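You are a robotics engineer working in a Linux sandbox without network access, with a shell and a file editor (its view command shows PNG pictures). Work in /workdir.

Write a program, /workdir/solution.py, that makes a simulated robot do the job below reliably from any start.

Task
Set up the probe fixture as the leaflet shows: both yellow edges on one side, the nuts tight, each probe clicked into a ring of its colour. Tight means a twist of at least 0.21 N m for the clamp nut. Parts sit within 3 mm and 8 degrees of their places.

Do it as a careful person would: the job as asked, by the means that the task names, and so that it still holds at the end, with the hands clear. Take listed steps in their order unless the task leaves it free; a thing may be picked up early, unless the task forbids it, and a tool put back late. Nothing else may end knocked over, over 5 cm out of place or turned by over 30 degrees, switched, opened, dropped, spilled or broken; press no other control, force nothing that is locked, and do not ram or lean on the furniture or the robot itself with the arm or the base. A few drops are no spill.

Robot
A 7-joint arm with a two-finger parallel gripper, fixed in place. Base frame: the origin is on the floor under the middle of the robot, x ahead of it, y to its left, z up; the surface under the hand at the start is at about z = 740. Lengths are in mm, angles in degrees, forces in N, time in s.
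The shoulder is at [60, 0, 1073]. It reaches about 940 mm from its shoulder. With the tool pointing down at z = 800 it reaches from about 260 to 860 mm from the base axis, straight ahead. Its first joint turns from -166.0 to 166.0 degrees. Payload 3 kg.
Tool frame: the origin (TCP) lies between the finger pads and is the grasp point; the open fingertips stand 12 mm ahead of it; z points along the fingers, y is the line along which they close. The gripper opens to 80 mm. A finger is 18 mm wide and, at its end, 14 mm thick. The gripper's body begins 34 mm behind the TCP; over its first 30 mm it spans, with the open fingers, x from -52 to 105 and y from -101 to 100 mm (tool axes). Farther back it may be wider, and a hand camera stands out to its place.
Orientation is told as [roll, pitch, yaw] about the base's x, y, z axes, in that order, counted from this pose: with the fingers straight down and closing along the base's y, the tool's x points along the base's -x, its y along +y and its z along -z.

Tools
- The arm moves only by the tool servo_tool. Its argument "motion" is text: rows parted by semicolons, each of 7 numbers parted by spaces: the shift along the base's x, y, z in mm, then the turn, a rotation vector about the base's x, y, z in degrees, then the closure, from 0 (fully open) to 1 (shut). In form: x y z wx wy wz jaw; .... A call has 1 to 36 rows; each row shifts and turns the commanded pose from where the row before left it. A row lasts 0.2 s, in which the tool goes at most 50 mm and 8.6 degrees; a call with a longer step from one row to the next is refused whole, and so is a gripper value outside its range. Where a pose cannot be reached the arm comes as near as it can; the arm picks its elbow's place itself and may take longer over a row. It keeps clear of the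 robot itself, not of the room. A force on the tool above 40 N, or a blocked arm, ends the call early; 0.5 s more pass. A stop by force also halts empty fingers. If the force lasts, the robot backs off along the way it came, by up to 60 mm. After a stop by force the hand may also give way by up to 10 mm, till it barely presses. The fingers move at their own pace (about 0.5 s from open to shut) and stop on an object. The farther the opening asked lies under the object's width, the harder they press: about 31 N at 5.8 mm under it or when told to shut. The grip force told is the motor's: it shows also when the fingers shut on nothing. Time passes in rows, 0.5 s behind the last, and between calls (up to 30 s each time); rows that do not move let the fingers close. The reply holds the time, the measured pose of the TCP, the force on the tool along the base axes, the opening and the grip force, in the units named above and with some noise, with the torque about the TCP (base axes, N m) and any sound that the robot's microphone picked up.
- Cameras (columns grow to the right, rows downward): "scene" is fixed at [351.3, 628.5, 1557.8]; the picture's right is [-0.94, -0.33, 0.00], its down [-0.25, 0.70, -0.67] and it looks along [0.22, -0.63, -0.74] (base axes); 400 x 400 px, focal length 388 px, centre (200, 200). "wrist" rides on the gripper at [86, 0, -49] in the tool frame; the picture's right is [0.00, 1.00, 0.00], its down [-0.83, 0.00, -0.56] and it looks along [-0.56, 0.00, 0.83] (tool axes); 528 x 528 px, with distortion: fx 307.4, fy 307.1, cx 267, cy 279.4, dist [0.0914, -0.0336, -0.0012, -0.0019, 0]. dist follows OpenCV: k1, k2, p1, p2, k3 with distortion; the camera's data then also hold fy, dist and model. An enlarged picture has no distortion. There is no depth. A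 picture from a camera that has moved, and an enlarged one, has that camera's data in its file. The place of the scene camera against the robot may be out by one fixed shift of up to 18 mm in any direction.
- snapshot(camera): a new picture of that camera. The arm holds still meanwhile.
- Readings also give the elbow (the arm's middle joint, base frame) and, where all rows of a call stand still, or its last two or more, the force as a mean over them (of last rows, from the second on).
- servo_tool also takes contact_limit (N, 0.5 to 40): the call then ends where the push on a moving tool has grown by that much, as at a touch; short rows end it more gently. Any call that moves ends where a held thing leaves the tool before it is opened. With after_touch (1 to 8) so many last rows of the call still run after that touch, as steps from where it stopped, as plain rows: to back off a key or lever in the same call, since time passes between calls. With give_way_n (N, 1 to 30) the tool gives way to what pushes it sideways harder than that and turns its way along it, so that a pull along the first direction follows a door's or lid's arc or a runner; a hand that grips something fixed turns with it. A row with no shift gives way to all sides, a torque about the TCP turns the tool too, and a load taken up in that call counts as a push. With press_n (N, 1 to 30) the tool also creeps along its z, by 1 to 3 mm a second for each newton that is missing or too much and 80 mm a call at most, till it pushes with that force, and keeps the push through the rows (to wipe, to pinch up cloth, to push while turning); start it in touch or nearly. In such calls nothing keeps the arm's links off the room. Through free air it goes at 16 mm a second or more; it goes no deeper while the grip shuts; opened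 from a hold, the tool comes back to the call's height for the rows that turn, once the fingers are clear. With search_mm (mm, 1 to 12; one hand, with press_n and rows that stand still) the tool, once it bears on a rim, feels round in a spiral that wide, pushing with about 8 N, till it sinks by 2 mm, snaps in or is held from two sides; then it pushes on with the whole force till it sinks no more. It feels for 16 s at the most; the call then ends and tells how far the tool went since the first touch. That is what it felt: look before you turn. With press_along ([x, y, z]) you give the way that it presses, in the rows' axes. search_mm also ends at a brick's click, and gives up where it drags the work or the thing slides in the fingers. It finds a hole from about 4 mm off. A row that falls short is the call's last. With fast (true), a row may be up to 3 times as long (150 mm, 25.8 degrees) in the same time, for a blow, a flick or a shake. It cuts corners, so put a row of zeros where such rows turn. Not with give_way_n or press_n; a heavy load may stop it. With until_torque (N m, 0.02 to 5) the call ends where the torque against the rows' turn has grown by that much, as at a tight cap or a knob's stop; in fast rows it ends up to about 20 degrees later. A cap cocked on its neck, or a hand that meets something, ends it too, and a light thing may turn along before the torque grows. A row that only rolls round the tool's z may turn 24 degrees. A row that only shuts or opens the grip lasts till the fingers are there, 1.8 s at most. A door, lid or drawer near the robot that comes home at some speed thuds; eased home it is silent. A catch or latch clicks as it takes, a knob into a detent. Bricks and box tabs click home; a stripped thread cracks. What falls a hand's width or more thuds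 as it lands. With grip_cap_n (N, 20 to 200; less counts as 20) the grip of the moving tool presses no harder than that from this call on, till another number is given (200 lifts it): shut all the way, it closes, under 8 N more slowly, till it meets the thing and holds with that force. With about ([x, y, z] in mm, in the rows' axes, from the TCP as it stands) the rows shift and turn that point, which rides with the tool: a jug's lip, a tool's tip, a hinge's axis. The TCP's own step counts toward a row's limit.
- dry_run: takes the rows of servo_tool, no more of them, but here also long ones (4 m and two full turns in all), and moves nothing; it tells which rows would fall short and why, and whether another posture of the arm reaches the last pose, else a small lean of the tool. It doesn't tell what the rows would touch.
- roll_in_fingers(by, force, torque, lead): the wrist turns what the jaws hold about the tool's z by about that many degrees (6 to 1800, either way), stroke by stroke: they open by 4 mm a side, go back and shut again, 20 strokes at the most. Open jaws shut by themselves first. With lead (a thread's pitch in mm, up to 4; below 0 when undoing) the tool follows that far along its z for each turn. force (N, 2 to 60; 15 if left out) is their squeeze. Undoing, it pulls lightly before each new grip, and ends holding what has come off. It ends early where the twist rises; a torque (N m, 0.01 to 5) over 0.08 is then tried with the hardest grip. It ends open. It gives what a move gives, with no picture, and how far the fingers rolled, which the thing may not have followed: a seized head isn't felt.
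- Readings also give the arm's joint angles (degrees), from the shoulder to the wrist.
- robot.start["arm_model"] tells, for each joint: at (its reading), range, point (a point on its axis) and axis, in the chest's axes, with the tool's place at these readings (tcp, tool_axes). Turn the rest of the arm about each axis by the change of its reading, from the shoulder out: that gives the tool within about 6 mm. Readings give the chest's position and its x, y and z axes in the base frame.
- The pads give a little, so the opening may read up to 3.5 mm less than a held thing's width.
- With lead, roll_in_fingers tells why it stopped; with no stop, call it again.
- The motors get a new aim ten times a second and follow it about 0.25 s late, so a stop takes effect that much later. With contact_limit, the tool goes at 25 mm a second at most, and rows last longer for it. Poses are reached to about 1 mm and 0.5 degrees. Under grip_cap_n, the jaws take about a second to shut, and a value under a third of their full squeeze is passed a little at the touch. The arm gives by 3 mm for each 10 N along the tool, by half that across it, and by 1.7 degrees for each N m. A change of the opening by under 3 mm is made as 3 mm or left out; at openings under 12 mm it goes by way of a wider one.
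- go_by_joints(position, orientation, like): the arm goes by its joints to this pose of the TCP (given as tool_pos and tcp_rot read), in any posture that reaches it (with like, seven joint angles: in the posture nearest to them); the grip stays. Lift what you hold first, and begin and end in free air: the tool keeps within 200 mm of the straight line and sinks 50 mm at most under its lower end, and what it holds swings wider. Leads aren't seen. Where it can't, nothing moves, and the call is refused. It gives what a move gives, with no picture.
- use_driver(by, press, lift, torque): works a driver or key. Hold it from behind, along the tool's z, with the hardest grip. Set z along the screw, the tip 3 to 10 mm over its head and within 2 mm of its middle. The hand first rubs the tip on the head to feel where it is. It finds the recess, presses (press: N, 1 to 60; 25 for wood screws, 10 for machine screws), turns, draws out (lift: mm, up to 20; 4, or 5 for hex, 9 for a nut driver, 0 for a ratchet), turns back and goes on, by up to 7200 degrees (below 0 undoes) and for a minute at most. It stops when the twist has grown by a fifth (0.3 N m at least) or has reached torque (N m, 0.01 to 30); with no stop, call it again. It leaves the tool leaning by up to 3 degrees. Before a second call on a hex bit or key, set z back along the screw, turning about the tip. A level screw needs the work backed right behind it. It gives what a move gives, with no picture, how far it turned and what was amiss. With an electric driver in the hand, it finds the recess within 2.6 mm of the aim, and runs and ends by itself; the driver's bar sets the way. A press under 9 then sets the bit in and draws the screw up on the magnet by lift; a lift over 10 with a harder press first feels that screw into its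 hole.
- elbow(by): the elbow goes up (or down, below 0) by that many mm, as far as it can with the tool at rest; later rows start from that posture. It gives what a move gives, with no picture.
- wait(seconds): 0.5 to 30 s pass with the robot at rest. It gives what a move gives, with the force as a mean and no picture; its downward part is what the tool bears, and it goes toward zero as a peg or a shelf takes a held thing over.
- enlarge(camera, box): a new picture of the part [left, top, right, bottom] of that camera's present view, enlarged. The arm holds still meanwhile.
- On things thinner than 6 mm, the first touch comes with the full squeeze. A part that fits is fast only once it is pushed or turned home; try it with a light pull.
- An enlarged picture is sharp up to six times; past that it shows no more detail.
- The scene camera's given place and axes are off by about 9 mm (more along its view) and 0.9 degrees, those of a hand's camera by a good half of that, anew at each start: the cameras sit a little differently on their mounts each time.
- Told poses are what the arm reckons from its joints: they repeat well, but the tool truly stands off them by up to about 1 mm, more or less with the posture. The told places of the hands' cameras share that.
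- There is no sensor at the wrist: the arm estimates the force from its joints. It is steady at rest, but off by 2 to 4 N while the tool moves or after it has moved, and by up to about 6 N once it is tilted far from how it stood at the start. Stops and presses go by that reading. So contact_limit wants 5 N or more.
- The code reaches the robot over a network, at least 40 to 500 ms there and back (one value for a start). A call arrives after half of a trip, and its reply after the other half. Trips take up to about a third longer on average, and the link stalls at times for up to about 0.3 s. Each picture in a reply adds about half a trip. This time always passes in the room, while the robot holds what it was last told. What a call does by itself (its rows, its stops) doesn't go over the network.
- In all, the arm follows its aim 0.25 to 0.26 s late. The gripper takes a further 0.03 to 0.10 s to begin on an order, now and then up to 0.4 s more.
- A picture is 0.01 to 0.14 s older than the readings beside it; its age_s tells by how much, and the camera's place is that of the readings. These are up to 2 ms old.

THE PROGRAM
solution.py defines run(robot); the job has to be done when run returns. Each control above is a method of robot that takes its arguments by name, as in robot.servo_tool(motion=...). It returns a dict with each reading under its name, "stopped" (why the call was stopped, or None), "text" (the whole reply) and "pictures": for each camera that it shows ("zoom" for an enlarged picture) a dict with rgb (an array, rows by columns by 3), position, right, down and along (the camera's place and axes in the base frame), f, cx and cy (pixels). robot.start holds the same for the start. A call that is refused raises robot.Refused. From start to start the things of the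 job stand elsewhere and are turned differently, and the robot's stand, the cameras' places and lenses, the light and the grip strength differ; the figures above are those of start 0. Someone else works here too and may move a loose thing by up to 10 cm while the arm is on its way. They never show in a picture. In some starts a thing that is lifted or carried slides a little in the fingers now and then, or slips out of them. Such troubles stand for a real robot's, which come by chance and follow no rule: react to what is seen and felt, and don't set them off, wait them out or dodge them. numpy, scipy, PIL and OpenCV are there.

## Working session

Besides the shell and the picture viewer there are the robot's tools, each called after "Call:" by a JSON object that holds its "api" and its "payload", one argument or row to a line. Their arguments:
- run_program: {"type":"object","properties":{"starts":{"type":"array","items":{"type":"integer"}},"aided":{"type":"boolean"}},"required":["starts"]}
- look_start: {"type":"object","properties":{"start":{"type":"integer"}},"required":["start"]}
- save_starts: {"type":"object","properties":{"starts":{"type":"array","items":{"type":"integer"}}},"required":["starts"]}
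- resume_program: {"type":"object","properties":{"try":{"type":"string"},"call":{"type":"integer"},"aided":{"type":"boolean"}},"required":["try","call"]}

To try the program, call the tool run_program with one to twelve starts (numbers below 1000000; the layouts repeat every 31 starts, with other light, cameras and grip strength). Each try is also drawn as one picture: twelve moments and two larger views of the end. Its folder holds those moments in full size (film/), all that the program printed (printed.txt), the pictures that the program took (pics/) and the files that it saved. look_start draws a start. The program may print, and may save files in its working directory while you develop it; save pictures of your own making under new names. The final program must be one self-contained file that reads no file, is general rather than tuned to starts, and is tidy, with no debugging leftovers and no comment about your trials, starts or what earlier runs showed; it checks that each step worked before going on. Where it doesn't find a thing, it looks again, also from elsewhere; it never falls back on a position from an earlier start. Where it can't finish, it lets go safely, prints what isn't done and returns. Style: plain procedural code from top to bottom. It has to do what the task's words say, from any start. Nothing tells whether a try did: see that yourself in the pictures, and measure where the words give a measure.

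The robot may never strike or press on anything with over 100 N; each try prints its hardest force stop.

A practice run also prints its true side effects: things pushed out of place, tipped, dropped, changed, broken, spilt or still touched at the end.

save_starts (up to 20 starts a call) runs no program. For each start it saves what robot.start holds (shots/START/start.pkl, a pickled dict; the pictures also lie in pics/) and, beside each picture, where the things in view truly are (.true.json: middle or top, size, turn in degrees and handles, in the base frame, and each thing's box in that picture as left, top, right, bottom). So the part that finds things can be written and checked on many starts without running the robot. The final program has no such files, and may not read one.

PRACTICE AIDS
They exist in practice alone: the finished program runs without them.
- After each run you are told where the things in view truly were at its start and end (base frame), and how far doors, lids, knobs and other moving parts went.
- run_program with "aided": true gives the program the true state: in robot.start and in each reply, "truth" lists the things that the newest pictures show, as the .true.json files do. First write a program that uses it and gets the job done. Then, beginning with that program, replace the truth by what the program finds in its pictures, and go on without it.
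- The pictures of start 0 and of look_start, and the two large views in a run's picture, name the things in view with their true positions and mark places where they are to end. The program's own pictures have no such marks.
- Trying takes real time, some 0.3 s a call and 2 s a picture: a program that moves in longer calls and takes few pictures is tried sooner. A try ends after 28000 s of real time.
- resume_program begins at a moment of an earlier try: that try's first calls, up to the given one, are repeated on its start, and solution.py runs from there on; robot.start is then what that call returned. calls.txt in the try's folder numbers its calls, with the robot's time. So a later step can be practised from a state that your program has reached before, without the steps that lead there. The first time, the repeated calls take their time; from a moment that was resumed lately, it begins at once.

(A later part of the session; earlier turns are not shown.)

View /workdir/m.png

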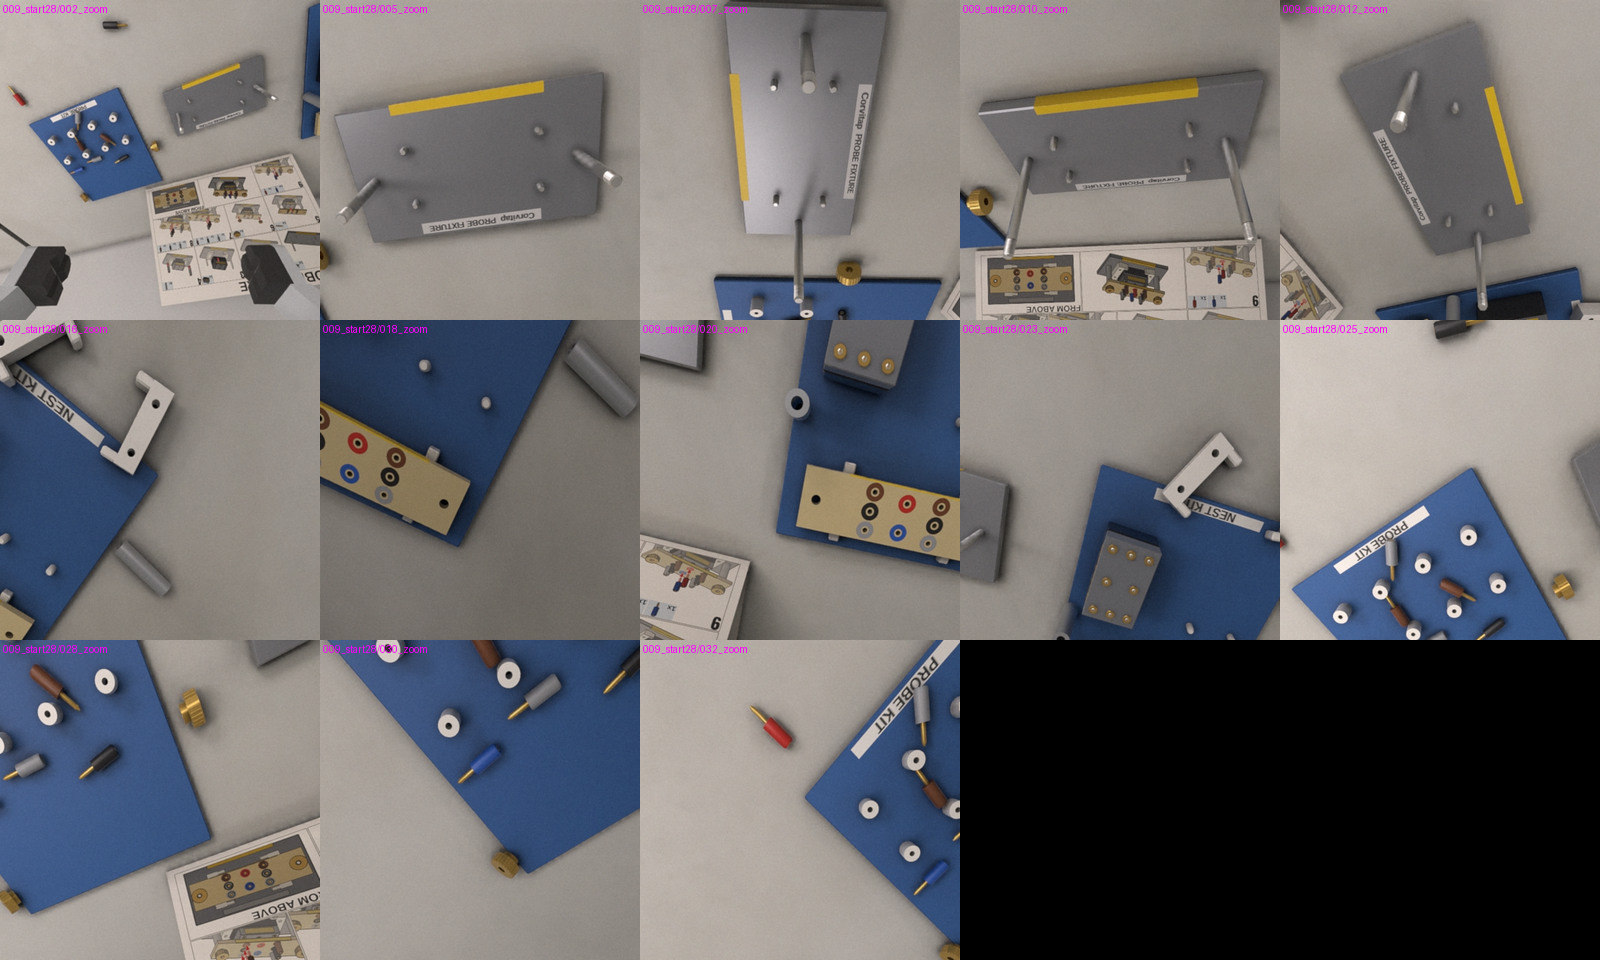

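```bash
cd /workdir && ls -la . src dev runs | head -80 && cat src/00_head.py src/10_geom.py src/20_parts.py
```

```text
.:
total 22564
drwxr-xr-x  8 agent agent    4096 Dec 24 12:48 .
drwxr-xr-x 22 root  root     4096 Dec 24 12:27 ..
drwxr-xr-x  2 agent agent    4096 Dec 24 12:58 dev
-rw-r--r--  1 agent agent 2969124 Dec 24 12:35 l0.png
-rw-r--r--  1 agent agent 1673955 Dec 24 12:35 l1.png
-rw-r--r--  1 agent agent 1665206 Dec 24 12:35 l2.png
-rw-r--r--  1 agent agent 1821125 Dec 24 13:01 m.png
-rw-r--r--  1 agent agent 2905685 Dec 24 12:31 m1.png
-rw-r--r--  1 agent agent 2408472 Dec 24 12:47 m2.png
-rw-r--r--  1 agent agent 1177838 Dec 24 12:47 mj-69.png
-rw-r--r--  1 agent agent 1174437 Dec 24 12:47 mj111.png
-rw-r--r--  1 agent agent 1212813 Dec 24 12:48 mn-65.png
-rw-r--r--  1 agent agent 1210061 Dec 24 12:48 mn115.png
-rw-r--r--  1 agent agent 1238076 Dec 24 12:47 mp.png
-rw-r--r--  1 agent agent 1157462 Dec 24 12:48 mq-133.png
-rw-r--r--  1 agent agent 1159834 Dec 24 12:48 mq47.png
-rw-r--r--  1 agent agent 1234089 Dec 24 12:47 mu.png
drwxr-xr-x  2 agent agent    4096 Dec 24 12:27 pics
drwxr-xr-x 21 agent agent    4096 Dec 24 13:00 runs
drwxr-xr-x 33 agent agent    4096 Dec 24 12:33 shots
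-rw-r--r--  1 agent agent   30536 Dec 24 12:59 solution.py
drwxr-xr-x  2 agent agent    4096 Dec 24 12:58 src
drwxr-xr-x  3 agent agent    4096 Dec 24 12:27 start0

dev:
total 52
drwxr-xr-x 2 agent agent 4096 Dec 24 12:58 .
drwxr-xr-x 8 agent agent 4096 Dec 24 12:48 ..
-rw-r--r-- 1 agent agent  278 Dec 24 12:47 D0.pkl
-rw-r--r-- 1 agent agent  265 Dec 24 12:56 build.py
-rw-r--r-- 1 agent agent 2295 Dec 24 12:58 data1.py
-rw-r--r-- 1 agent agent  756 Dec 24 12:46 m1.py
-rw-r--r-- 1 agent agent 3305 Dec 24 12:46 m2.py
-rw-r--r-- 1 agent agent 3210 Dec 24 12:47 m3.py
-rw-r--r-- 1 agent agent 2197 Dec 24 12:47 m4.py
-rw-r--r-- 1 agent agent 2159 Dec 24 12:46 meas.py
-rw-r--r-- 1 agent agent 2227 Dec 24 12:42 mini.py
-rw-r--r-- 1 agent agent  474 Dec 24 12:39 mont.py
-rw-r--r-- 1 agent agent  960 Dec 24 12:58 t1.py

runs:
total 84
drwxr-xr-x 21 agent agent 4096 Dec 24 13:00 .
drwxr-xr-x  8 agent agent 4096 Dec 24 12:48 ..
drwxr-xr-x  4 agent agent 4096 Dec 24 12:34 003_start0
drwxr-xr-x  4 agent agent 4096 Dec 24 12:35 004_start0
drwxr-xr-x  4 agent agent 4096 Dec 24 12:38 005_start0
drwxr-xr-x  4 agent agent 4096 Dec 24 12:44 006_start0
drwxr-xr-x  4 agent agent 4096 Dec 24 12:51 007_start0
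drwxr-xr-x  4 agent agent 4096 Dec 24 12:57 008_start1
drwxr-xr-x  4 agent agent 4096 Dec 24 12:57 008_start4
drwxr-xr-x  4 agent agent 4096 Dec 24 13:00 009_start1
drwxr-xr-x  4 agent agent 4096 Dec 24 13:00 009_start11
drwxr-xr-x  4 agent agent 4096 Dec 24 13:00 009_start12
drwxr-xr-x  4 agent agent 4096 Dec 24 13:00 009_start13
drwxr-xr-x  4 agent agent 4096 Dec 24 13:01 009_start20
drwxr-xr-x  4 agent agent 4096 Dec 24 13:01 009_start21
drwxr-xr-x  4 agent agent 4096 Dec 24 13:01 009_start25
drwxr-xr-x  4 agent agent 4096 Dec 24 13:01 009_start26
drwxr-xr-x  4 agent agent 4096 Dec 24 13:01 009_start28
drwxr-xr-x  4 agent agent 4096 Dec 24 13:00 009_start4
drwxr-xr-x  4 agent agent 4096 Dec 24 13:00 009_start6
drwxr-xr-x  4 agent agent 4096 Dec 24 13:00 009_start9

src:
total 48
drwxr-xr-x 2 agent agent 4096 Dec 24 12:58 .
drwxr-xr-x 8 agent agent 4096 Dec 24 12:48 ..
-rw-r--r-- 1 agent agent  272 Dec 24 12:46 00_head.py
-rw-r--r-- 1 agent agent 5737 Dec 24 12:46 10_geom.py
-rw-r--r-- 1 agent agent 2495 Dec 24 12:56 20_parts.py
-rw-r--r-- 1 agent agent 5334 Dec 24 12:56 30_arm.py
-rw-r--r-- 1 agent agent 7310 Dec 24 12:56 40_camera.py
-rw-r--r-- 1 agent agent 7091 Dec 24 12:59 50_detect.py
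"""Sets up the probe fixture as its leaflet shows."""

from collections import namedtuple
from itertools import product
from types import SimpleNamespace

import cv2
import numpy as np
from scipy.optimize import least_squares
from scipy.spatial.transform import Rotation

# ---------------------------------------------------------------- geometry

X, Y, Z = np.eye(3)
DOWN = np.diag([-1.0, 1.0, -1.0])


def unit(v):
    v = np.asarray(v, float)
    return v / (np.linalg.norm(v, axis=-1, keepdims=True) + 1e-12)


def turn(vector):
    """Rotation matrix of a rotation vector in degrees."""
    return cv2.Rodrigues(np.radians(np.asarray(vector, float)))[0]


def turn_between(a, b):
    """Rotation vector, in degrees, that takes the axes a to the axes b."""
    return Rotation.from_matrix(b[:3, :3] @ a[:3, :3].T).as_rotvec(degrees=True)


def angle(a, b):
    return float(np.degrees(np.arccos(np.clip(unit(a) @ unit(b), -1, 1))))


def bearing(v):
    return float(np.degrees(np.arctan2(v[1], v[0])))


def frame(place=(0, 0, 0), axes=np.eye(3)):
    T = np.eye(4)
    T[:3, :3], T[:3, 3] = axes, place
    return T


def flat_frame(x, y, z, yaw):
    return frame((x, y, z), turn(Z * yaw))


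def axis_frame(place, axis):
    """A frame whose z is the given axis and whose y is level."""
    axis = unit(axis)
    side = unit(np.cross(Z, axis)) if abs(axis[2]) < 0.9999 else unit(np.cross(axis, X))
    return frame(place, np.column_stack([np.cross(side, axis), side, axis]))


def inverse(T):
    return frame(-T[:3, :3].T @ T[:3, 3], T[:3, :3].T)


def carry(T, points):
    return np.asarray(points, float) @ T[:3, :3].T + T[:3, 3]


def shifted(T, by):
    return frame(T[:3, 3] + by, T[:3, :3])


def nudged(T, step):
    """T shifted by step[:3] and turned about its own origin by step[3:]."""
    return frame(T[:3, 3] + step[:3], turn(step[3:]) @ T[:3, :3])


# ---------------------------------------------------------------- solids

Solid = namedtuple("Solid", "round colour middle half")


def block(colour, xs, ys, zs):
    span = np.sort(np.array([xs, ys, zs], float))
    return Solid(False, colour, span.mean(1), (span[:, 1] - span[:, 0]) / 2)


def rod(colour, radius, zs, x=0.0, y=0.0):
    return Solid(True, colour, np.array([x, y, np.mean(zs)]),
                 np.array([radius, radius, abs(zs[1] - zs[0]) / 2]))


def disc(colour, radius, z, x=0.0, y=0.0):
    """A round mark, or the mouth of a hole, on a face at height z."""
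    return rod(colour, radius, (z - 0.02, z + 0.02), x, y)


def distance_to(solid, points):
    """Signed distance of points from a solid."""
    q = points - solid.middle
    if solid.round:
        q = np.stack([np.hypot(q[..., 0], q[..., 1]), q[..., 2]], -1)
    q = np.abs(q) - solid.half[-q.shape[-1]:]
    return np.linalg.norm(np.maximum(q, 0), axis=-1) + np.minimum(q.max(-1), 0)


def entry(solid, eye, points, grow=0.0):
    """Where the rays from eye (0) through points (1) enter a solid; inf if they miss it."""
    o, d, half = eye - solid.middle, points - eye, solid.half + grow
    d = np.where(np.abs(d) < 1e-9, 1e-9, d)
    a, b = (-half - o) / d, (half - o) / d
    near, far = np.minimum(a, b), np.maximum(a, b)
    if solid.round:
        dd = d[:, 0] ** 2 + d[:, 1] ** 2
        mid = -(d[:, :2] @ o[:2]) / dd
        reach = mid ** 2 - (o[:2] @ o[:2] - half[0] ** 2) / dd
        root = np.where(reach > 0, np.sqrt(np.abs(reach)), -1.0)
        near[:, 0], far[:, 0] = mid - root, mid + root
    near, far = near.max(1), far.min(1)
    return np.where((near < far) & (far > 0), near, np.inf)


def hidden(solids, eye, points, grow):
    covered = np.zeros(len(points), bool)
    for solid in solids:
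        if solid.half.min() > 0.3:
            covered |= entry(solid, eye, points, grow) < 1
    return covered


def spread(half, step):
    count = max(1, int(round(2 * half / step)))
    return ((np.arange(count) + 0.5) / count * 2 - 1) * half


def solid_edges(solid, eye, step):
    """Points on a solid's edges and on its outline as seen from eye, and their directions."""
    points, ways = [], []
    half = solid.half
    ends = [(-h, h) if h > 0.3 else (0.0,) for h in half]
    if solid.round:
        a = spread(np.pi, min(step / half[0], 0.5))
        radial = np.column_stack([np.cos(a), np.sin(a), 0 * a])
        for z in ends[2]:
            points.append(radial * half[0] + Z * z)
            ways.append(np.cross(Z, radial))
        to_eye = eye - solid.middle
        away = np.hypot(to_eye[0], to_eye[1])
        if half[2] > 0.3 and away > 1.5 * half[0]:
            for side in (-1, 1):
                a = np.arctan2(to_eye[1], to_eye[0]) + side * np.arccos(half[0] / away)
                along = spread(half[2], step)[:, None] * Z
                points.append(along + half[0] * np.array([np.cos(a), np.sin(a), 0]))
                ways.append(np.tile(Z, (len(along), 1)))
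    else:
        axes = np.eye(3)
        for i in np.flatnonzero(half > 0.3):
            j, k = (i + 1) % 3, (i + 2) % 3
            along = spread(half[i], step)[:, None] * axes[i]
            for a, b in product(ends[j], ends[k]):
                points.append(along + a * axes[j] + b * axes[k])
                ways.append(np.tile(axes[i], (len(along), 1)))
    return np.vstack(points) + solid.middle, np.vstack(ways)


def visible_edges(solids, eye, step):
    """The edges of a model that an eye sees, in the model's own frame."""
    points, ways = [], []
    for solid in solids:
        if solid.colour:
            p, w = solid_edges(solid, eye, step)
            keep = np.ones(len(p), bool)
            for other in solids:
                if other is not solid and other.colour == solid.colour:
                    keep &= distance_to(other, p) > 0.1
            points.append(p[keep])
            ways.append(w[keep])
    points, ways = np.vstack(points), np.vstack(ways)
    seen = ~hidden(solids, eye, points, -0.15) & (np.abs(np.sum(unit(points - eye) * ways, 1)) < 0.95)
    return points[seen], ways[seen]

# ---------------------------------------------------------------- the things of the job
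# Each has its origin in the middle of its foot and its z upward, as it stands in the fixture.
# The base's x runs from left to right and its yellow edge is at -y.

SIDES = (-1, 1)
POST_X, POST_TOP, DOWEL_X, DOWEL_TOP, DECK = 86.0, 108.0, 54.5, 24.0, 12.0
PLATE_FOOT, PLATE_TOP, PIN_LENGTH, BOARD_TOP = 82.0, 92.0, 19.0, 8.0
RINGS = [("grey", -33, 18), ("black", -33, 0), ("brown", -33, -18),
         ("grey", 33, 18), ("black", 33, 0), ("brown", 33, -18),
         ("blue", 0, 14), ("red", 0, -14)]
SOCKETS = list(product((-84, -28, 28, 84), (-86, -24)))
BOARD = [block("board", (-119.5, 119.5), (-139.5, 139.5), (0, BOARD_TOP)),
         block("label", (-60, 60), (-135, -124), (7.98, 8.02))]

MODELS = {
    "base": [block("steel", (-104.3, 104.3), (-54.3, 54.3), (0, DECK)),
             block("yellow", (-60, 60), (-55.3, -48.1), (0, DECK + 0.2)),
             block("label", (-55, 55), (42, 52), (DECK, DECK + 0.04))]
    + [rod("post", 4, (DECK, POST_TOP - 1), s * POST_X) for s in SIDES]
    + [rod("dowel", 2.8, (DECK, DOWEL_TOP - 1), s * DOWEL_X, t * 22) for s in SIDES for t in SIDES],
    "nest board": BOARD
    + [block("white", (x - 5, x + 5), (60, 136), (8, 20)) for x in (-60, 60)]
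    + [rod("white", 3.5, (8, 22), x, 5) for x in (-87, -31)],
    "probe board": BOARD
    + [rod("white", 8, (8, 28), x, y) for x, y in SOCKETS]
    + [disc("hole", 2.4, 28, x, y) for x, y in SOCKETS],
    "jaw": [block("white", (-10, 10), (-37, 37), (0, 20))]
    + [block("white", (10, 23.7), (s * 28.8, s * 36.8), (0.3, 19.4)) for s in SIDES]
    + [disc("hole", 3.5, z, 0, s * 22) for s in SIDES for z in (0, 20)],
    "unit": [block("black", (-43.4, 43.4), (-27.6, 27.6), (0, 32.5)),
             block("grey", (-43, 43), (-26.8, 26.8), (32.5, 56.2))]
    + [disc("brass", 4.5, 57.6, x, y) for _, x, y in RINGS],
    "tube": [rod("grey", 9, (0, 70)), disc("hole", 4.5, 0), disc("hole", 4.5, 70)],
    "plate": [block("tan", (-100, 100), (-28, 28), (0, 10))]
    + [disc("hole", 4.45, 10, s * POST_X) for s in SIDES]
    + [disc(colour, 8.35, 10, x, y) for colour, x, y in RINGS]
    + [disc("core", 3.85, 10.01, x, y) for _, x, y in RINGS],
    "nut": [rod("brass", 14, (6, 17)), rod("brass", 8.4, (0, 6)),
            disc("hole", 4.3, 0), disc("hole", 4.3, 17)],
    "probe": [rod("body", 6, (PIN_LENGTH, 44.3)), rod("brass", 2, (2.5, PIN_LENGTH)),
              rod("brass", 0.9, (0.2, 2.5))],
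}
```

```bash
cd /workdir && cat src/30_arm.py src/40_camera.py
```

```text
# ---------------------------------------------------------------- the arm

UPPER_ARM, FOREARM, FOREARM_BEND, WRIST_OFFSET, HAND_LENGTH = 326.6, 392.8, 12.1, 88.0, 207.0
FULL_OPENING = 80.0

S = SimpleNamespace()


class Trouble(Exception):
    """A step did not go as it should."""


def keep(reply):
    if "tool_pos" in reply:
        S.reading = reply
    return reply


def told_hand():
    axes = Rotation.from_euler("xyz", S.reading["tcp_rot"], degrees=True).as_matrix() @ DOWN
    return frame(S.reading["tool_pos"], axes)


def hand():
    """The tool's pose in the frame in which the hand camera measures."""
    return nudged(told_hand(), S.reading_offset)


def outward(place):
    return bearing(place - S.shoulder)


def attitude(yaw, lean=(0, 0, 0)):
    return turn(lean) @ turn(Z * yaw) @ DOWN


def yaw_and_lean(T, twist):
    """Splits a pose's axes; the yaw is counted so that the last joint stands near twist."""
    lean = unit(np.cross(-Z, T[:3, 2])) * angle(-Z, T[:3, 2])
    yaw = bearing((turn(-lean) @ T[:3, :3] @ DOWN)[:, 0])
    return yaw + 360 * round((outward(T[:3, 3]) + twist - yaw) / 360), lean


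def posture(T):
    """The easiest way for the arm to hold a pose: strain (inf if none), twist, wrist centre."""
    x, y, z = T[:3, :3].T
    twist = np.tile(np.arange(-106.0, 197.0, 3.0), 2)
    branch = np.repeat([-1, 1], len(twist) // 2)
    crank = np.outer(np.cos(np.radians(twist)), x) + np.outer(np.sin(np.radians(twist)), y)
    wrist = T[:3, 3] - HAND_LENGTH * z + WRIST_OFFSET * crank
    span = np.linalg.norm(wrist - S.shoulder, axis=1)
    line = unit(wrist - S.shoulder)
    below = unit(line * line[:, 2:] - Z)
    aside = np.cross(line, below)
    hinge = np.cross(z, crank)
    bend = np.arccos(np.clip((span ** 2 + FOREARM ** 2 - UPPER_ARM ** 2) / (2 * span * FOREARM), -1, 1))
    bend += np.radians(FOREARM_BEND)
    a, b, c = (np.sum(v * hinge, 1) for v in (below, aside, line))
    ratio = -c / np.tan(bend) / (np.hypot(a, b) + 1e-9)
    swing = np.arctan2(b, a) + branch * np.arccos(np.clip(ratio, -1, 1))
    swing = (swing + np.pi) % (2 * np.pi) - np.pi
    across = below * np.cos(swing)[:, None] + aside * np.sin(swing)[:, None]
    forearm = line * np.cos(bend)[:, None] + across * np.sin(bend)[:, None]
    flex = np.degrees(np.arctan2(-np.sum(forearm * crank, 1), forearm @ z))
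    roll = np.degrees(np.arccos(np.clip(np.sum(np.cross(line, across) * hinge, 1), -1, 1)))
    strain = (np.abs(swing) + np.maximum(span - 690, 0) / 20 + np.maximum(5 - flex, 0) / 25
              + np.maximum(roll - 90, 0) / 60 + np.maximum(np.abs(twist - 45) - 130, 0) / 40)
    able = ((np.abs(ratio) <= 1) & (span < 714) & (span > 240) & (flex > -22) & (flex < 160)
            & (roll < 140) & (np.abs(swing) < 1.1))
    strain = np.where(able, strain, np.inf)
    best = strain.argmin()
    return strain[best], twist[best], wrist[best]


def way(poses, step=45.0, swing=8.0):
    """Poses, a row apart, that lead from the hand's pose through the given ones."""
    at = hand()
    yaw, lean = yaw_and_lean(at, -S.reading["joint angles"][6])
    path = [at]
    for goal in poses:
        strain, twist, _ = posture(goal)
        if not np.isfinite(strain) or np.linalg.norm(turn_between(at, goal)) < 20:
            twist = yaw - outward(at[:3, 3])
        goal_yaw, goal_lean = yaw_and_lean(goal, twist)
        shift = goal[:3, 3] - at[:3, 3]
        turning = abs(goal_yaw - yaw) + np.linalg.norm(goal_lean - lean)
        count = int(max(np.linalg.norm(shift) / step, turning / swing)) + 1
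        for k in np.arange(1, count + 1) / count:
            path.append(frame(at[:3, 3] + k * shift,
                              attitude(yaw + k * (goal_yaw - yaw), lean + k * (goal_lean - lean))))
        at, yaw, lean = goal, goal_yaw, goal_lean
    return path


def rows(path):
    closure = 1 - S.opening / FULL_OPENING
    steps = [[*(b[:3, 3] - a[:3, 3]), *turn_between(a, b), closure] for a, b in zip(path, path[1:])]
    return ";".join(" ".join(f"{value:.4f}" for value in step) for step in steps)


def follow(path, **options):
    for first in range(0, len(path) - 1, 36):
        reply = keep(S.robot.servo_tool(motion=rows(path[first:first + 37]), **options))
        if reply["stopped"]:
            break
    return reply


def move(*poses, step=45.0, swing=8.0, **options):
    return follow(way(poses, step, swing), **options)


def stay(count=1, **options):
    return follow([np.eye(4)] * (count + 1), **options)


def set_fingers(opening):
    S.opening = float(np.clip(opening, 0, FULL_OPENING))
    stay()
    return S.reading["gripper_width"]


def hand_solids(opening):
    solids = [block(None, (-24, 24), (-102, 102), (-55, -34)),
              block(None, (-33, 33), (-102, 102), (-160, -55)),
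              block(None, (-53, -30), (-18, 18), (-87, -45)),
              block(None, (30, 78), (-8, 8), (-103, -70)),
              block(None, (76, 104), (-15, 15), (-89, -52)),
              block(None, (104, 116), (-15, 15), (-82, -60)),
              rod(None, 50, (-255, -105))]
    return finger_solids(opening) + solids


def finger_solids(opening):
    return [block(None, (-half, half), (s * opening / 2, s * (opening / 2 + thick)), zs)
            for s in SIDES for half, thick, zs in ((9, 15, (-7, 12)), (10, 21, (-15, -7)), (11, 28, (-34, -15)))]

# ---------------------------------------------------------------- the hand camera

NOMINAL_MOUNT = frame((86.0, 0.0, -48.6), np.column_stack([Y, turn(Y * -34.22) @ -X, turn(Y * -34.22) @ Z]))


def make_view(picture):
    axes = Rotation.from_matrix(np.column_stack([picture[k] for k in ("right", "down", "along")]))
    image = cv2.GaussianBlur(picture["rgb"].astype(np.float32), (0, 0), 0.9)
    return SimpleNamespace(image=image, told=frame(picture["position"], axes.as_matrix()),
                           f=picture["f"], centre=np.array([picture["cx"], picture["cy"]]) - 0.5,
                           opening=S.reading["gripper_width"], told_hand=told_hand())


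def camera(view):
    return view.told @ S.mount_error


def hand_in(view):
    return view.told @ inverse(S.mount)


def project(view, points):
    q = carry(inverse(camera(view)), points)
    return q[..., :2] / np.maximum(q[..., 2:], 1.0) * view.f + view.centre


def in_picture(view, pixels, border=2.0):
    return ((pixels > border) & (pixels < len(view.image) - 1 - border)).all(-1)


def sample(image, pixels):
    return cv2.remap(image, np.asarray(pixels, np.float32), None, cv2.INTER_LINEAR,
                     borderMode=cv2.BORDER_REPLICATE)


def take(points=None):
    """An enlarged picture that holds the given points, or the whole field of the camera."""
    lens = S.robot.start["pictures"]["wrist"]
    size = len(lens["rgb"])
    corner, side = np.zeros(2), size
    if points is not None:
        q = carry(inverse(hand() @ S.mount @ S.mount_error), points)
        pixels = np.clip(q[:, :2] / np.maximum(q[:, 2:], 1.0) * lens["f"] + [lens["cx"], lens["cy"]], 0, size)
        side = np.clip(np.ptp(pixels, axis=0).max(), size / 6, size)
        corner = np.clip((pixels.min(0) + pixels.max(0) - side) / 2, 0, size - side)
    left, top, side = int(corner[0]), int(corner[1]), int(side)
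    view = make_view(S.robot.enlarge(camera="wrist", box=[left, top, left + side, top + side])["pictures"]["zoom"])
    seen, told = hand_in(view), told_hand()
    S.reading_offset = np.concatenate([seen[:3, 3] - told[:3, 3], turn_between(told, seen)])
    return view


def around(place, radius):
    return place + radius * np.vstack([np.eye(3), -np.eye(3), unit([[s, t, 0] for s in SIDES for t in SIDES])])


def viewpoint(place, distance, heading, slant):
    """The hand's pose for looking at a place along a heading, slant degrees off the plumb line."""
    off_fingers = np.clip(slant, 16, 30) - 2
    axes = turn(Z * heading) @ turn(Y * (off_fingers - slant)) @ DOWN
    ray = turn(Y * -off_fingers) @ Z
    return frame(place - axes @ (NOMINAL_MOUNT[:3, 3] + distance * ray), axes)


# ---------------------------------------------------------------- fitting models to pictures

def unobstructed(view, points, others):
    """Which points the camera sees past the fingers and the other things."""
    eye = camera(view)[:3, 3]
    free = np.ones(len(points), bool)
    for solids, pose in [(finger_solids(view.opening), hand_in(view))] + others:
        back = inverse(pose)
        free &= ~hidden(solids, carry(back, eye), carry(back, points), -0.3 if solids[0].colour else 0.7)
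    return free


def match_edges(view, solids, pose, reach, others):
    """Seeks the picture's edge within reach (mm) of each edge point of a model.

    Gives the points, the normals of the planes through the lens and the edges found,
    and how clear each edge is, from 0 to 1.
    """
    eye = camera(view)[:3, 3]
    size = max(2 * s.half.max() for s in solids)
    points, ways = visible_edges(solids, carry(inverse(pose), eye), np.clip(size / 35, 1.0, 4.0))
    world = carry(pose, points)
    span = np.clip(reach * view.f / np.linalg.norm(pose[:3, 3] - eye), 2.0, 45.0)
    pixels = project(view, world)
    seen = in_picture(view, pixels, 4) & unobstructed(view, world, others)
    if seen.sum() < 8:
        return np.zeros((0, 3)), np.zeros((0, 3)), np.zeros(0)
    points, pixels = points[seen], pixels[seen]
    along = unit(project(view, carry(pose, points + 0.1 * ways[seen])) - pixels)
    across = along[:, ::-1] * [1, -1]
    offsets = np.arange(-span - 2, span + 2.1, 0.5)
    line = pixels[:, None] + across[:, None] * offsets[:, None]
    profile = np.mean([sample(view.image, line + k * along[:, None]) for k in (-2, 0, 2)], 0)
    slope = np.linalg.norm(profile[:, 4:] - profile[:, :-4], axis=2)
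    offsets = offsets[2:-2]
    peak = (slope[:, 1:-1] >= slope[:, 2:]) & (slope[:, 1:-1] > slope[:, :-2])
    merit = peak * np.sqrt(np.minimum(slope[:, 1:-1], 120)) * np.exp(-(offsets[1:-1] / span) ** 2)
    best, row = merit.argmax(1) + 1, np.arange(len(points))
    before, top, after = (slope[row, best + k] for k in (-1, 0, 1))
    offset = offsets[best] + 0.25 * np.clip((before - after) / np.minimum(before - 2 * top + after, -1e-6), -1, 1)
    found = (pixels + across * offset[:, None] - view.centre) / view.f
    normals = unit(np.column_stack([across, -np.sum(across * found, 1)])) @ camera(view)[:3, :3].T
    return points, normals, np.clip((top - 4) / 14, 0, 1) * (merit.max(1) > 0)


def fit(kind, pose, views, slack, reaches, others=(), calibrate=False):
    """Moves a model till its edges lie on those in the pictures.

    slack tells how far the pose may be out: three shifts and three turns, in the world's axes
    or as a 6 x n matrix of ways to move. Gives the pose and the share of the edges that were met.
    """
    solids = MODELS[kind]
    middle = frame(solids[0].middle)
    pose = pose @ middle
    ways = np.diag(slack) if np.ndim(slack) == 1 else np.asarray(slack)
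    count = ways.shape[1]
    mount_ways = np.diag([4, 4, 4, 0.5, 0.5, 0.5]) * calibrate
    moved = np.zeros(count + 6)
    for reach in reaches:
        matches = [match_edges(view, solids, pose @ inverse(middle), reach, list(others)) for view in views]
        clear = np.concatenate([m[2] for m in matches])
        if len(clear) < 8:
            return pose @ inverse(middle), 0.0
        for _ in range(4):
            misses, slopes = [], []
            for view, (points, normals, _) in zip(views, matches):
                world, lens = carry(pose, points - middle[:3, 3]), camera(view)
                misses.append(np.sum((world - lens[:3, 3]) * normals, 1))
                of_thing = np.hstack([normals, np.radians(np.cross(world - pose[:3, 3], normals))])
                of_lens = -np.hstack([normals @ lens[:3, :3],
                                      np.radians(np.cross(world - lens[:3, 3], normals)) @ lens[:3, :3]])
                slopes.append(np.hstack([of_thing @ ways, of_lens @ mount_ways]))
            miss, slope = np.concatenate(misses), np.vstack(slopes)
            weight = clear / (1 + (miss / (0.15 + reach / 4)) ** 2)
            step = -np.linalg.solve(slope.T @ (slope * weight[:, None]) + np.eye(count + 6),
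                                    slope.T @ (miss * weight) + moved)
            moved += step
            pose = nudged(pose, ways @ step[:count])
            S.mount_error = S.mount_error @ nudged(np.eye(4), mount_ways @ step[count:])
    grain = max(np.linalg.norm(pose[:3, 3] - view.told[:3, 3]) / view.f for view in views)
    met = np.minimum(2 * clear, 1) * np.exp(-(miss / (0.5 + 0.6 * grain)) ** 4)
    return pose @ inverse(middle), float(met.mean())
```

```bash
cd /workdir && cat src/50_detect.py dev/data1.py dev/build.py dev/t1.py
```

```text
# ---------------------------------------------------------------- spotting things in a picture
# Colours are told against the table's own: (warmth, greenness, log brightness) and their spreads.

COLOURS = {
    "yellow": ((1.3, 0.3, -0.25), (0.5, 0.25, 0.5)),
    "steel": ((-0.1, 0.0, -0.3), (0.15, 0.1, 0.45)),
    "label": ((0.0, 0.0, 0.0), (0.15, 0.1, 0.4)),
    "board": ((-1.0, -0.05, -0.7), (0.4, 0.2, 0.5)),
}


def tones(rgb):
    rgb = (rgb + 4) / (S.table_colour + 4)
    red, green, blue = np.moveaxis(rgb, -1, 0)
    light = rgb.mean(-1)
    return np.stack([(red - blue) / light, (green - (red + blue) / 2) / light, np.log(light)], -1).astype(np.float32)


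def likeness(tone, colour):
    middle, width = np.float32(COLOURS[colour])
    return 1 / (1 + np.sum(((tone - middle) / width) ** 2, -1) ** 2)


def plain_colour(image):
    """The colour of the greyish, bright part of a picture."""
    pixels = image.reshape(-1, 3)[::7].astype(float)
    grey = pixels[np.ptp(pixels, axis=1) < 0.25 * pixels.max(1)]
    return np.median(grey[grey.sum(1) >= np.median(grey.sum(1))], axis=0)


def on_level(eye, points, height):
    """Where the rays from an eye through points meet a level plane."""
    return eye + (points - eye) * (height - eye[2]) / (points[..., 2:] - eye[2])


def chart(view, middle, half, grain):
    """A picture laid out on the level plane through middle, with maps of its edges by direction."""
    ticks = np.arange(-half, half + grain / 4, grain / 2)
    grid = middle + np.stack(np.broadcast_arrays(ticks[:, None], ticks[None], 0.0), -1)
    pixels = project(view, grid)
    image = cv2.GaussianBlur(sample(view.image, pixels), (0, 0), 0.6)
    inside = in_picture(view, pixels[::2, ::2])
    down, right = (cv2.Sobel(image, cv2.CV_32F, k, 1 - k)[::2, ::2] / 4 for k in (0, 1))
    cos2, sin2 = np.sum(down ** 2 - right ** 2, -1), np.sum(2 * down * right, -1)
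    power = np.hypot(cos2, sin2) + 1e-6
    strength = inside * power / (power + 12.0 ** 2)
    cues = {}
    for k in range(12):
        agree = np.maximum((cos2 * np.cos(k * np.pi / 6) + sin2 * np.sin(k * np.pi / 6)) / power, 0)
        cues[k] = cv2.dilate((strength * agree ** 2).astype(np.float32), np.ones((3, 3), np.uint8))
    tone = tones(image[::2, ::2])
    for colour in COLOURS:
        cues[colour] = (likeness(tone, colour) * inside).astype(np.float32)
    return SimpleNamespace(cues=cues, corner=grid[0, 0], grain=grain, middle=middle, eye=camera(view)[:3, 3])


def surface(solids, eye, points):
    """What the rays from an eye through points meet first: the places and their colours."""
    depth = np.array([entry(solid, eye, points) for solid in solids])
    hit = np.isfinite(depth.min(0))
    colours = np.array([solid.colour for solid in solids])[depth.argmin(0)]
    return eye + (points - eye)[hit] * depth.min(0)[hit, None], colours[hit]


def thinned(items, count):
    return items[np.linspace(0, len(items) - 1, min(count, len(items))).astype(int)]


def signature(kind, up, level, band):
    """The edges and colours that a thing shows from above, within a band about a level."""
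    solids = MODELS[kind]
    eye = solids[0].middle + up * 1e5
    points, ways = visible_edges(solids, eye, 1.0)
    near = thinned(np.flatnonzero(np.abs(points @ up - level) <= band), 60)
    sides = axis_frame(np.zeros(3), up)[:3, :2]
    flat = points @ sides
    probes = np.random.default_rng(0).uniform(flat.min(0), flat.max(0), (4000, 2)) @ sides.T
    places, colours = surface(solids, eye, probes)
    inner = np.min(np.linalg.norm((places @ sides)[:, None] - flat, axis=2), 1) > 1.0
    inner &= np.abs(places @ up - level) <= band
    patches = {c: places[inner & (colours == c)][:14] for c in COLOURS if np.any(inner & (colours == c))}
    return points[near], ways[near], patches


def sweep(sheet, sign, poses, centre):
    """For each place on a chart, how well a signature matches in the best of the given poses."""
    points, ways, patches = sign
    size = len(sheet.cues[0])
    pad = int(1.6 * np.linalg.norm(points - centre, axis=1).max() / sheet.grain) + 2
    cues = {key: np.pad(sheet.cues[key], pad) for key in [*range(12), *patches]}
    best, which = np.zeros((size, size), np.float32), np.zeros((size, size), int)

    def total(keys, cells):
        summed = np.zeros((size, size), np.float32)
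        for key, (i, j) in zip(keys, np.clip(np.round(cells).astype(int) + pad, 0, 2 * pad)):
            summed += cues[key][i:i + size, j:j + size]
        return summed / len(cells)

    for index, pose in enumerate(poses):
        placed = shifted(pose, on_level(sheet.eye, sheet.middle, carry(pose, centre)[2]) - carry(pose, centre))

        def cells(p):
            return (on_level(sheet.eye, carry(placed, p), sheet.middle[2]) - sheet.middle)[:, :2] / sheet.grain

        along = cells(points + ways) - cells(points)
        score = total(np.round(np.arctan2(along[:, 0], -along[:, 1]) * 12 / np.pi).astype(int) % 12, cells(points))
        for colour, places in patches.items():
            score *= (0.1 + 0.9 * total([colour] * len(places), cells(places))) ** (1 / len(patches))
        which[score > best] = index
        best = np.maximum(best, score)
    return best, which


def spot(sheet, kind, up, level, band, poses, count, least):
    """The most likely poses of a thing on a chart: the given poses, moved to where they match."""
    key = (kind, tuple(np.round(up, 2)))
    if key not in S.signatures:
        S.signatures[key] = signature(kind, up, level, band)
    centre = S.signatures[key][0].mean(0)
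    best, which = sweep(sheet, S.signatures[key], poses, centre)
    peaks = np.argwhere((best >= cv2.dilate(best, np.ones((7, 7), np.uint8))) & (best > least))
    found = []
    for i, j in sorted(peaks, key=lambda cell: -best[tuple(cell)])[:count]:
        pose = poses[which[i, j]]
        here = carry(pose, centre)
        there = on_level(sheet.eye, sheet.corner + sheet.grain * np.array([i, j, 0]), here[2])
        found.append((float(best[i, j]), shifted(pose, there - here)))
    return found


def turned_about(pose, step, span=360):
    return [frame(axes=turn(Z * yaw)) @ pose for yaw in np.arange(0, span, step)]


def likely_headings():
    """Headings to look along for the fixture, first those where the scene camera sees the blue boards."""
    picture = S.robot.start["pictures"]["scene"]
    S.table_colour = plain_colour(picture["rgb"])
    rows_at, columns_at = np.nonzero(likeness(tones(picture["rgb"].astype(float)), "board") > 0.5)
    rays = (np.outer(columns_at - picture["cx"], picture["right"])
            + np.outer(rows_at - picture["cy"], picture["down"]) + picture["f"] * picture["along"])
    places = on_level(picture["position"], picture["position"] + rays, S.table)
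    area = np.linalg.norm(places - picture["position"], axis=1) ** 3
    area *= np.abs(np.linalg.norm((places - S.shoulder)[:, :2], axis=1) - 680) < 260
    first = float(np.clip(bearing(area @ (places - S.shoulder)), -90, 90))
    return [h for h in first + np.array([0, 35, -35, 70, -70, 105, -105]) if abs(h) < 125]
import pickle
def run(robot):
    S.robot=robot; S.reading=robot.start; S.reading_offset=np.zeros(6); S.opening=80.; S.mount=NOMINAL_MOUNT; S.mount_error=np.eye(4)
    S.shoulder=np.array(robot.start['arm_model']['point'][1])+robot.start['chest position']
    out=[]; truth={}
    def rec(tag,v):
        d=dict(vars(v)); d['tag']=tag; d['image']=raw[0]; out.append(d)
    raw=[None]
    en=robot.enlarge
    def enl(**k):
        r=en(**k); raw[0]=r['pictures']['zoom']['rgb']
        for t in r.get('truth',[]): truth[(t['name'],tuple(t['centre']))]=t
        return r
    class Rb:
        def __getattr__(s,n): return enl if n=='enlarge' else getattr(robot,n)
    S.robot=Rb()
    def go(T):
        r=move(T)
        e=hand()[:3,3]-T[:3,3]
        if r['stopped'] or np.abs(e).max()>2: print('off',e,r['stopped'],posture(T)[:2],r['joint angles'])
    S.table=740.; S.signatures={}
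    for h in likely_headings():
        c=S.shoulder*[1,1,0]+turn(Z*h)@X*590+Z*752
        go(viewpoint(c,480,h,22))
        v=take(); rec('over',v)
        S.table_colour=plain_colour(v.image)
        f=spot(chart(v,c,360,3.),'base',Z,12,1,turned_about(frame(Z*740),4),2,.1)
        print('heading',round(h),[(round(s,2),T[:2,3].round(),round(bearing(T[:3,0]))) for s,T in f])
        if f and f[0][0]>.45: break
    B,sc=fit('base',f[0][1],[v],[8,8,.1,0,0,3],[8,5,3])
    h=outward(B[:3,3]); c=carry(B,(0,0,35)); V=[]
    box=carry(B,list(product((-118,118),(-68,68),(0,12)))+[(s*100,0,120) for s in SIDES])
    for dh,sl,dist in ((0,12,300),(-80,32,290),(0,50,260),(80,32,290)):
        go(viewpoint(c,dist,h+dh,sl))
        V.append(take(box)); rec('base',V[-1])
    B,sc=fit('base',B,V,[8,8,5,0,0,2],[8,6,4,3,2,1.5,1,1],calibrate=True)
    print(B[:3,3].round(1),bearing(B[:3,0]),sc,S.mount_error[:3,3].round(2),turn_between(np.eye(4),S.mount_error).round(2))
    set_fingers(80)
    for x,y in ((-440,-90),(-440,130),(-220,130),(-220,-90),(220,-90),(220,130),(440,130),(440,-90)):
        c=carry(B,(x,y,10))
        for sl in (8,14,20,26,32,38,44):
            T=viewpoint(c,380,outward(c),sl)
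            if posture(T)[0]<1: break
        go(T)
        rec('tile',take(around(c,165)*[1,1,0]+Z*750))
    pickle.dump(dict(views=out,truth=list(truth.values()),B=B,D=S.mount_error),open('data.pkl','wb'))
import sys,glob
mods=sorted(glob.glob('/workdir/src/*.py'))
s=''.join(open(m).read() for m in mods)
for extra in sys.argv[1:]: s+='\n\n'+open(extra).read()
open('/workdir/solution.py','w').write(s)
compile(s,'solution.py','exec')
print(len(s.splitlines()),'lines')
import pickle,json,time
exec(open('/workdir/solution.py').read())
S.shoulder=np.array([60,0,1073.]); S.table=740.; S.signatures={}; S.mount=NOMINAL_MOUNT; S.mount_error=np.eye(4)
for i in range(31):
    S.robot=SimpleNamespace(start=pickle.load(open(f'/workdir/shots/{i}/start.pkl','rb')))
    print(round(likely_headings()[0]),end=' ')
S.reading=S.robot.start
from PIL import Image
for n in ('002','005','007'):
    p=json.load(open(f'/workdir/runs/008_start4/pics/{n}_zoom.json')); p={k:np.array(v) for k,v in p.items()}; p['rgb']=np.array(Image.open(f'/workdir/runs/008_start4/pics/{n}_zoom.png'))
    v=make_view(p); S.table_colour=plain_colour(v.image)
    c=on_level(v.told[:3,3],carry(v.told,[0,-20,100]),752)
    t=time.time()
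    f=spot(chart(v,c,360,3.),'base',Z,12,1,turned_about(frame(Z*740),4),2,.1)
    print(time.time()-t,[(round(s,2),T[:2,3].round(),round(bearing(T[:3,0]))) for s,T in f])
print(fit('base',f[0][1],[v],[8,8,.1,0,0,3],[8,5,3]))
```

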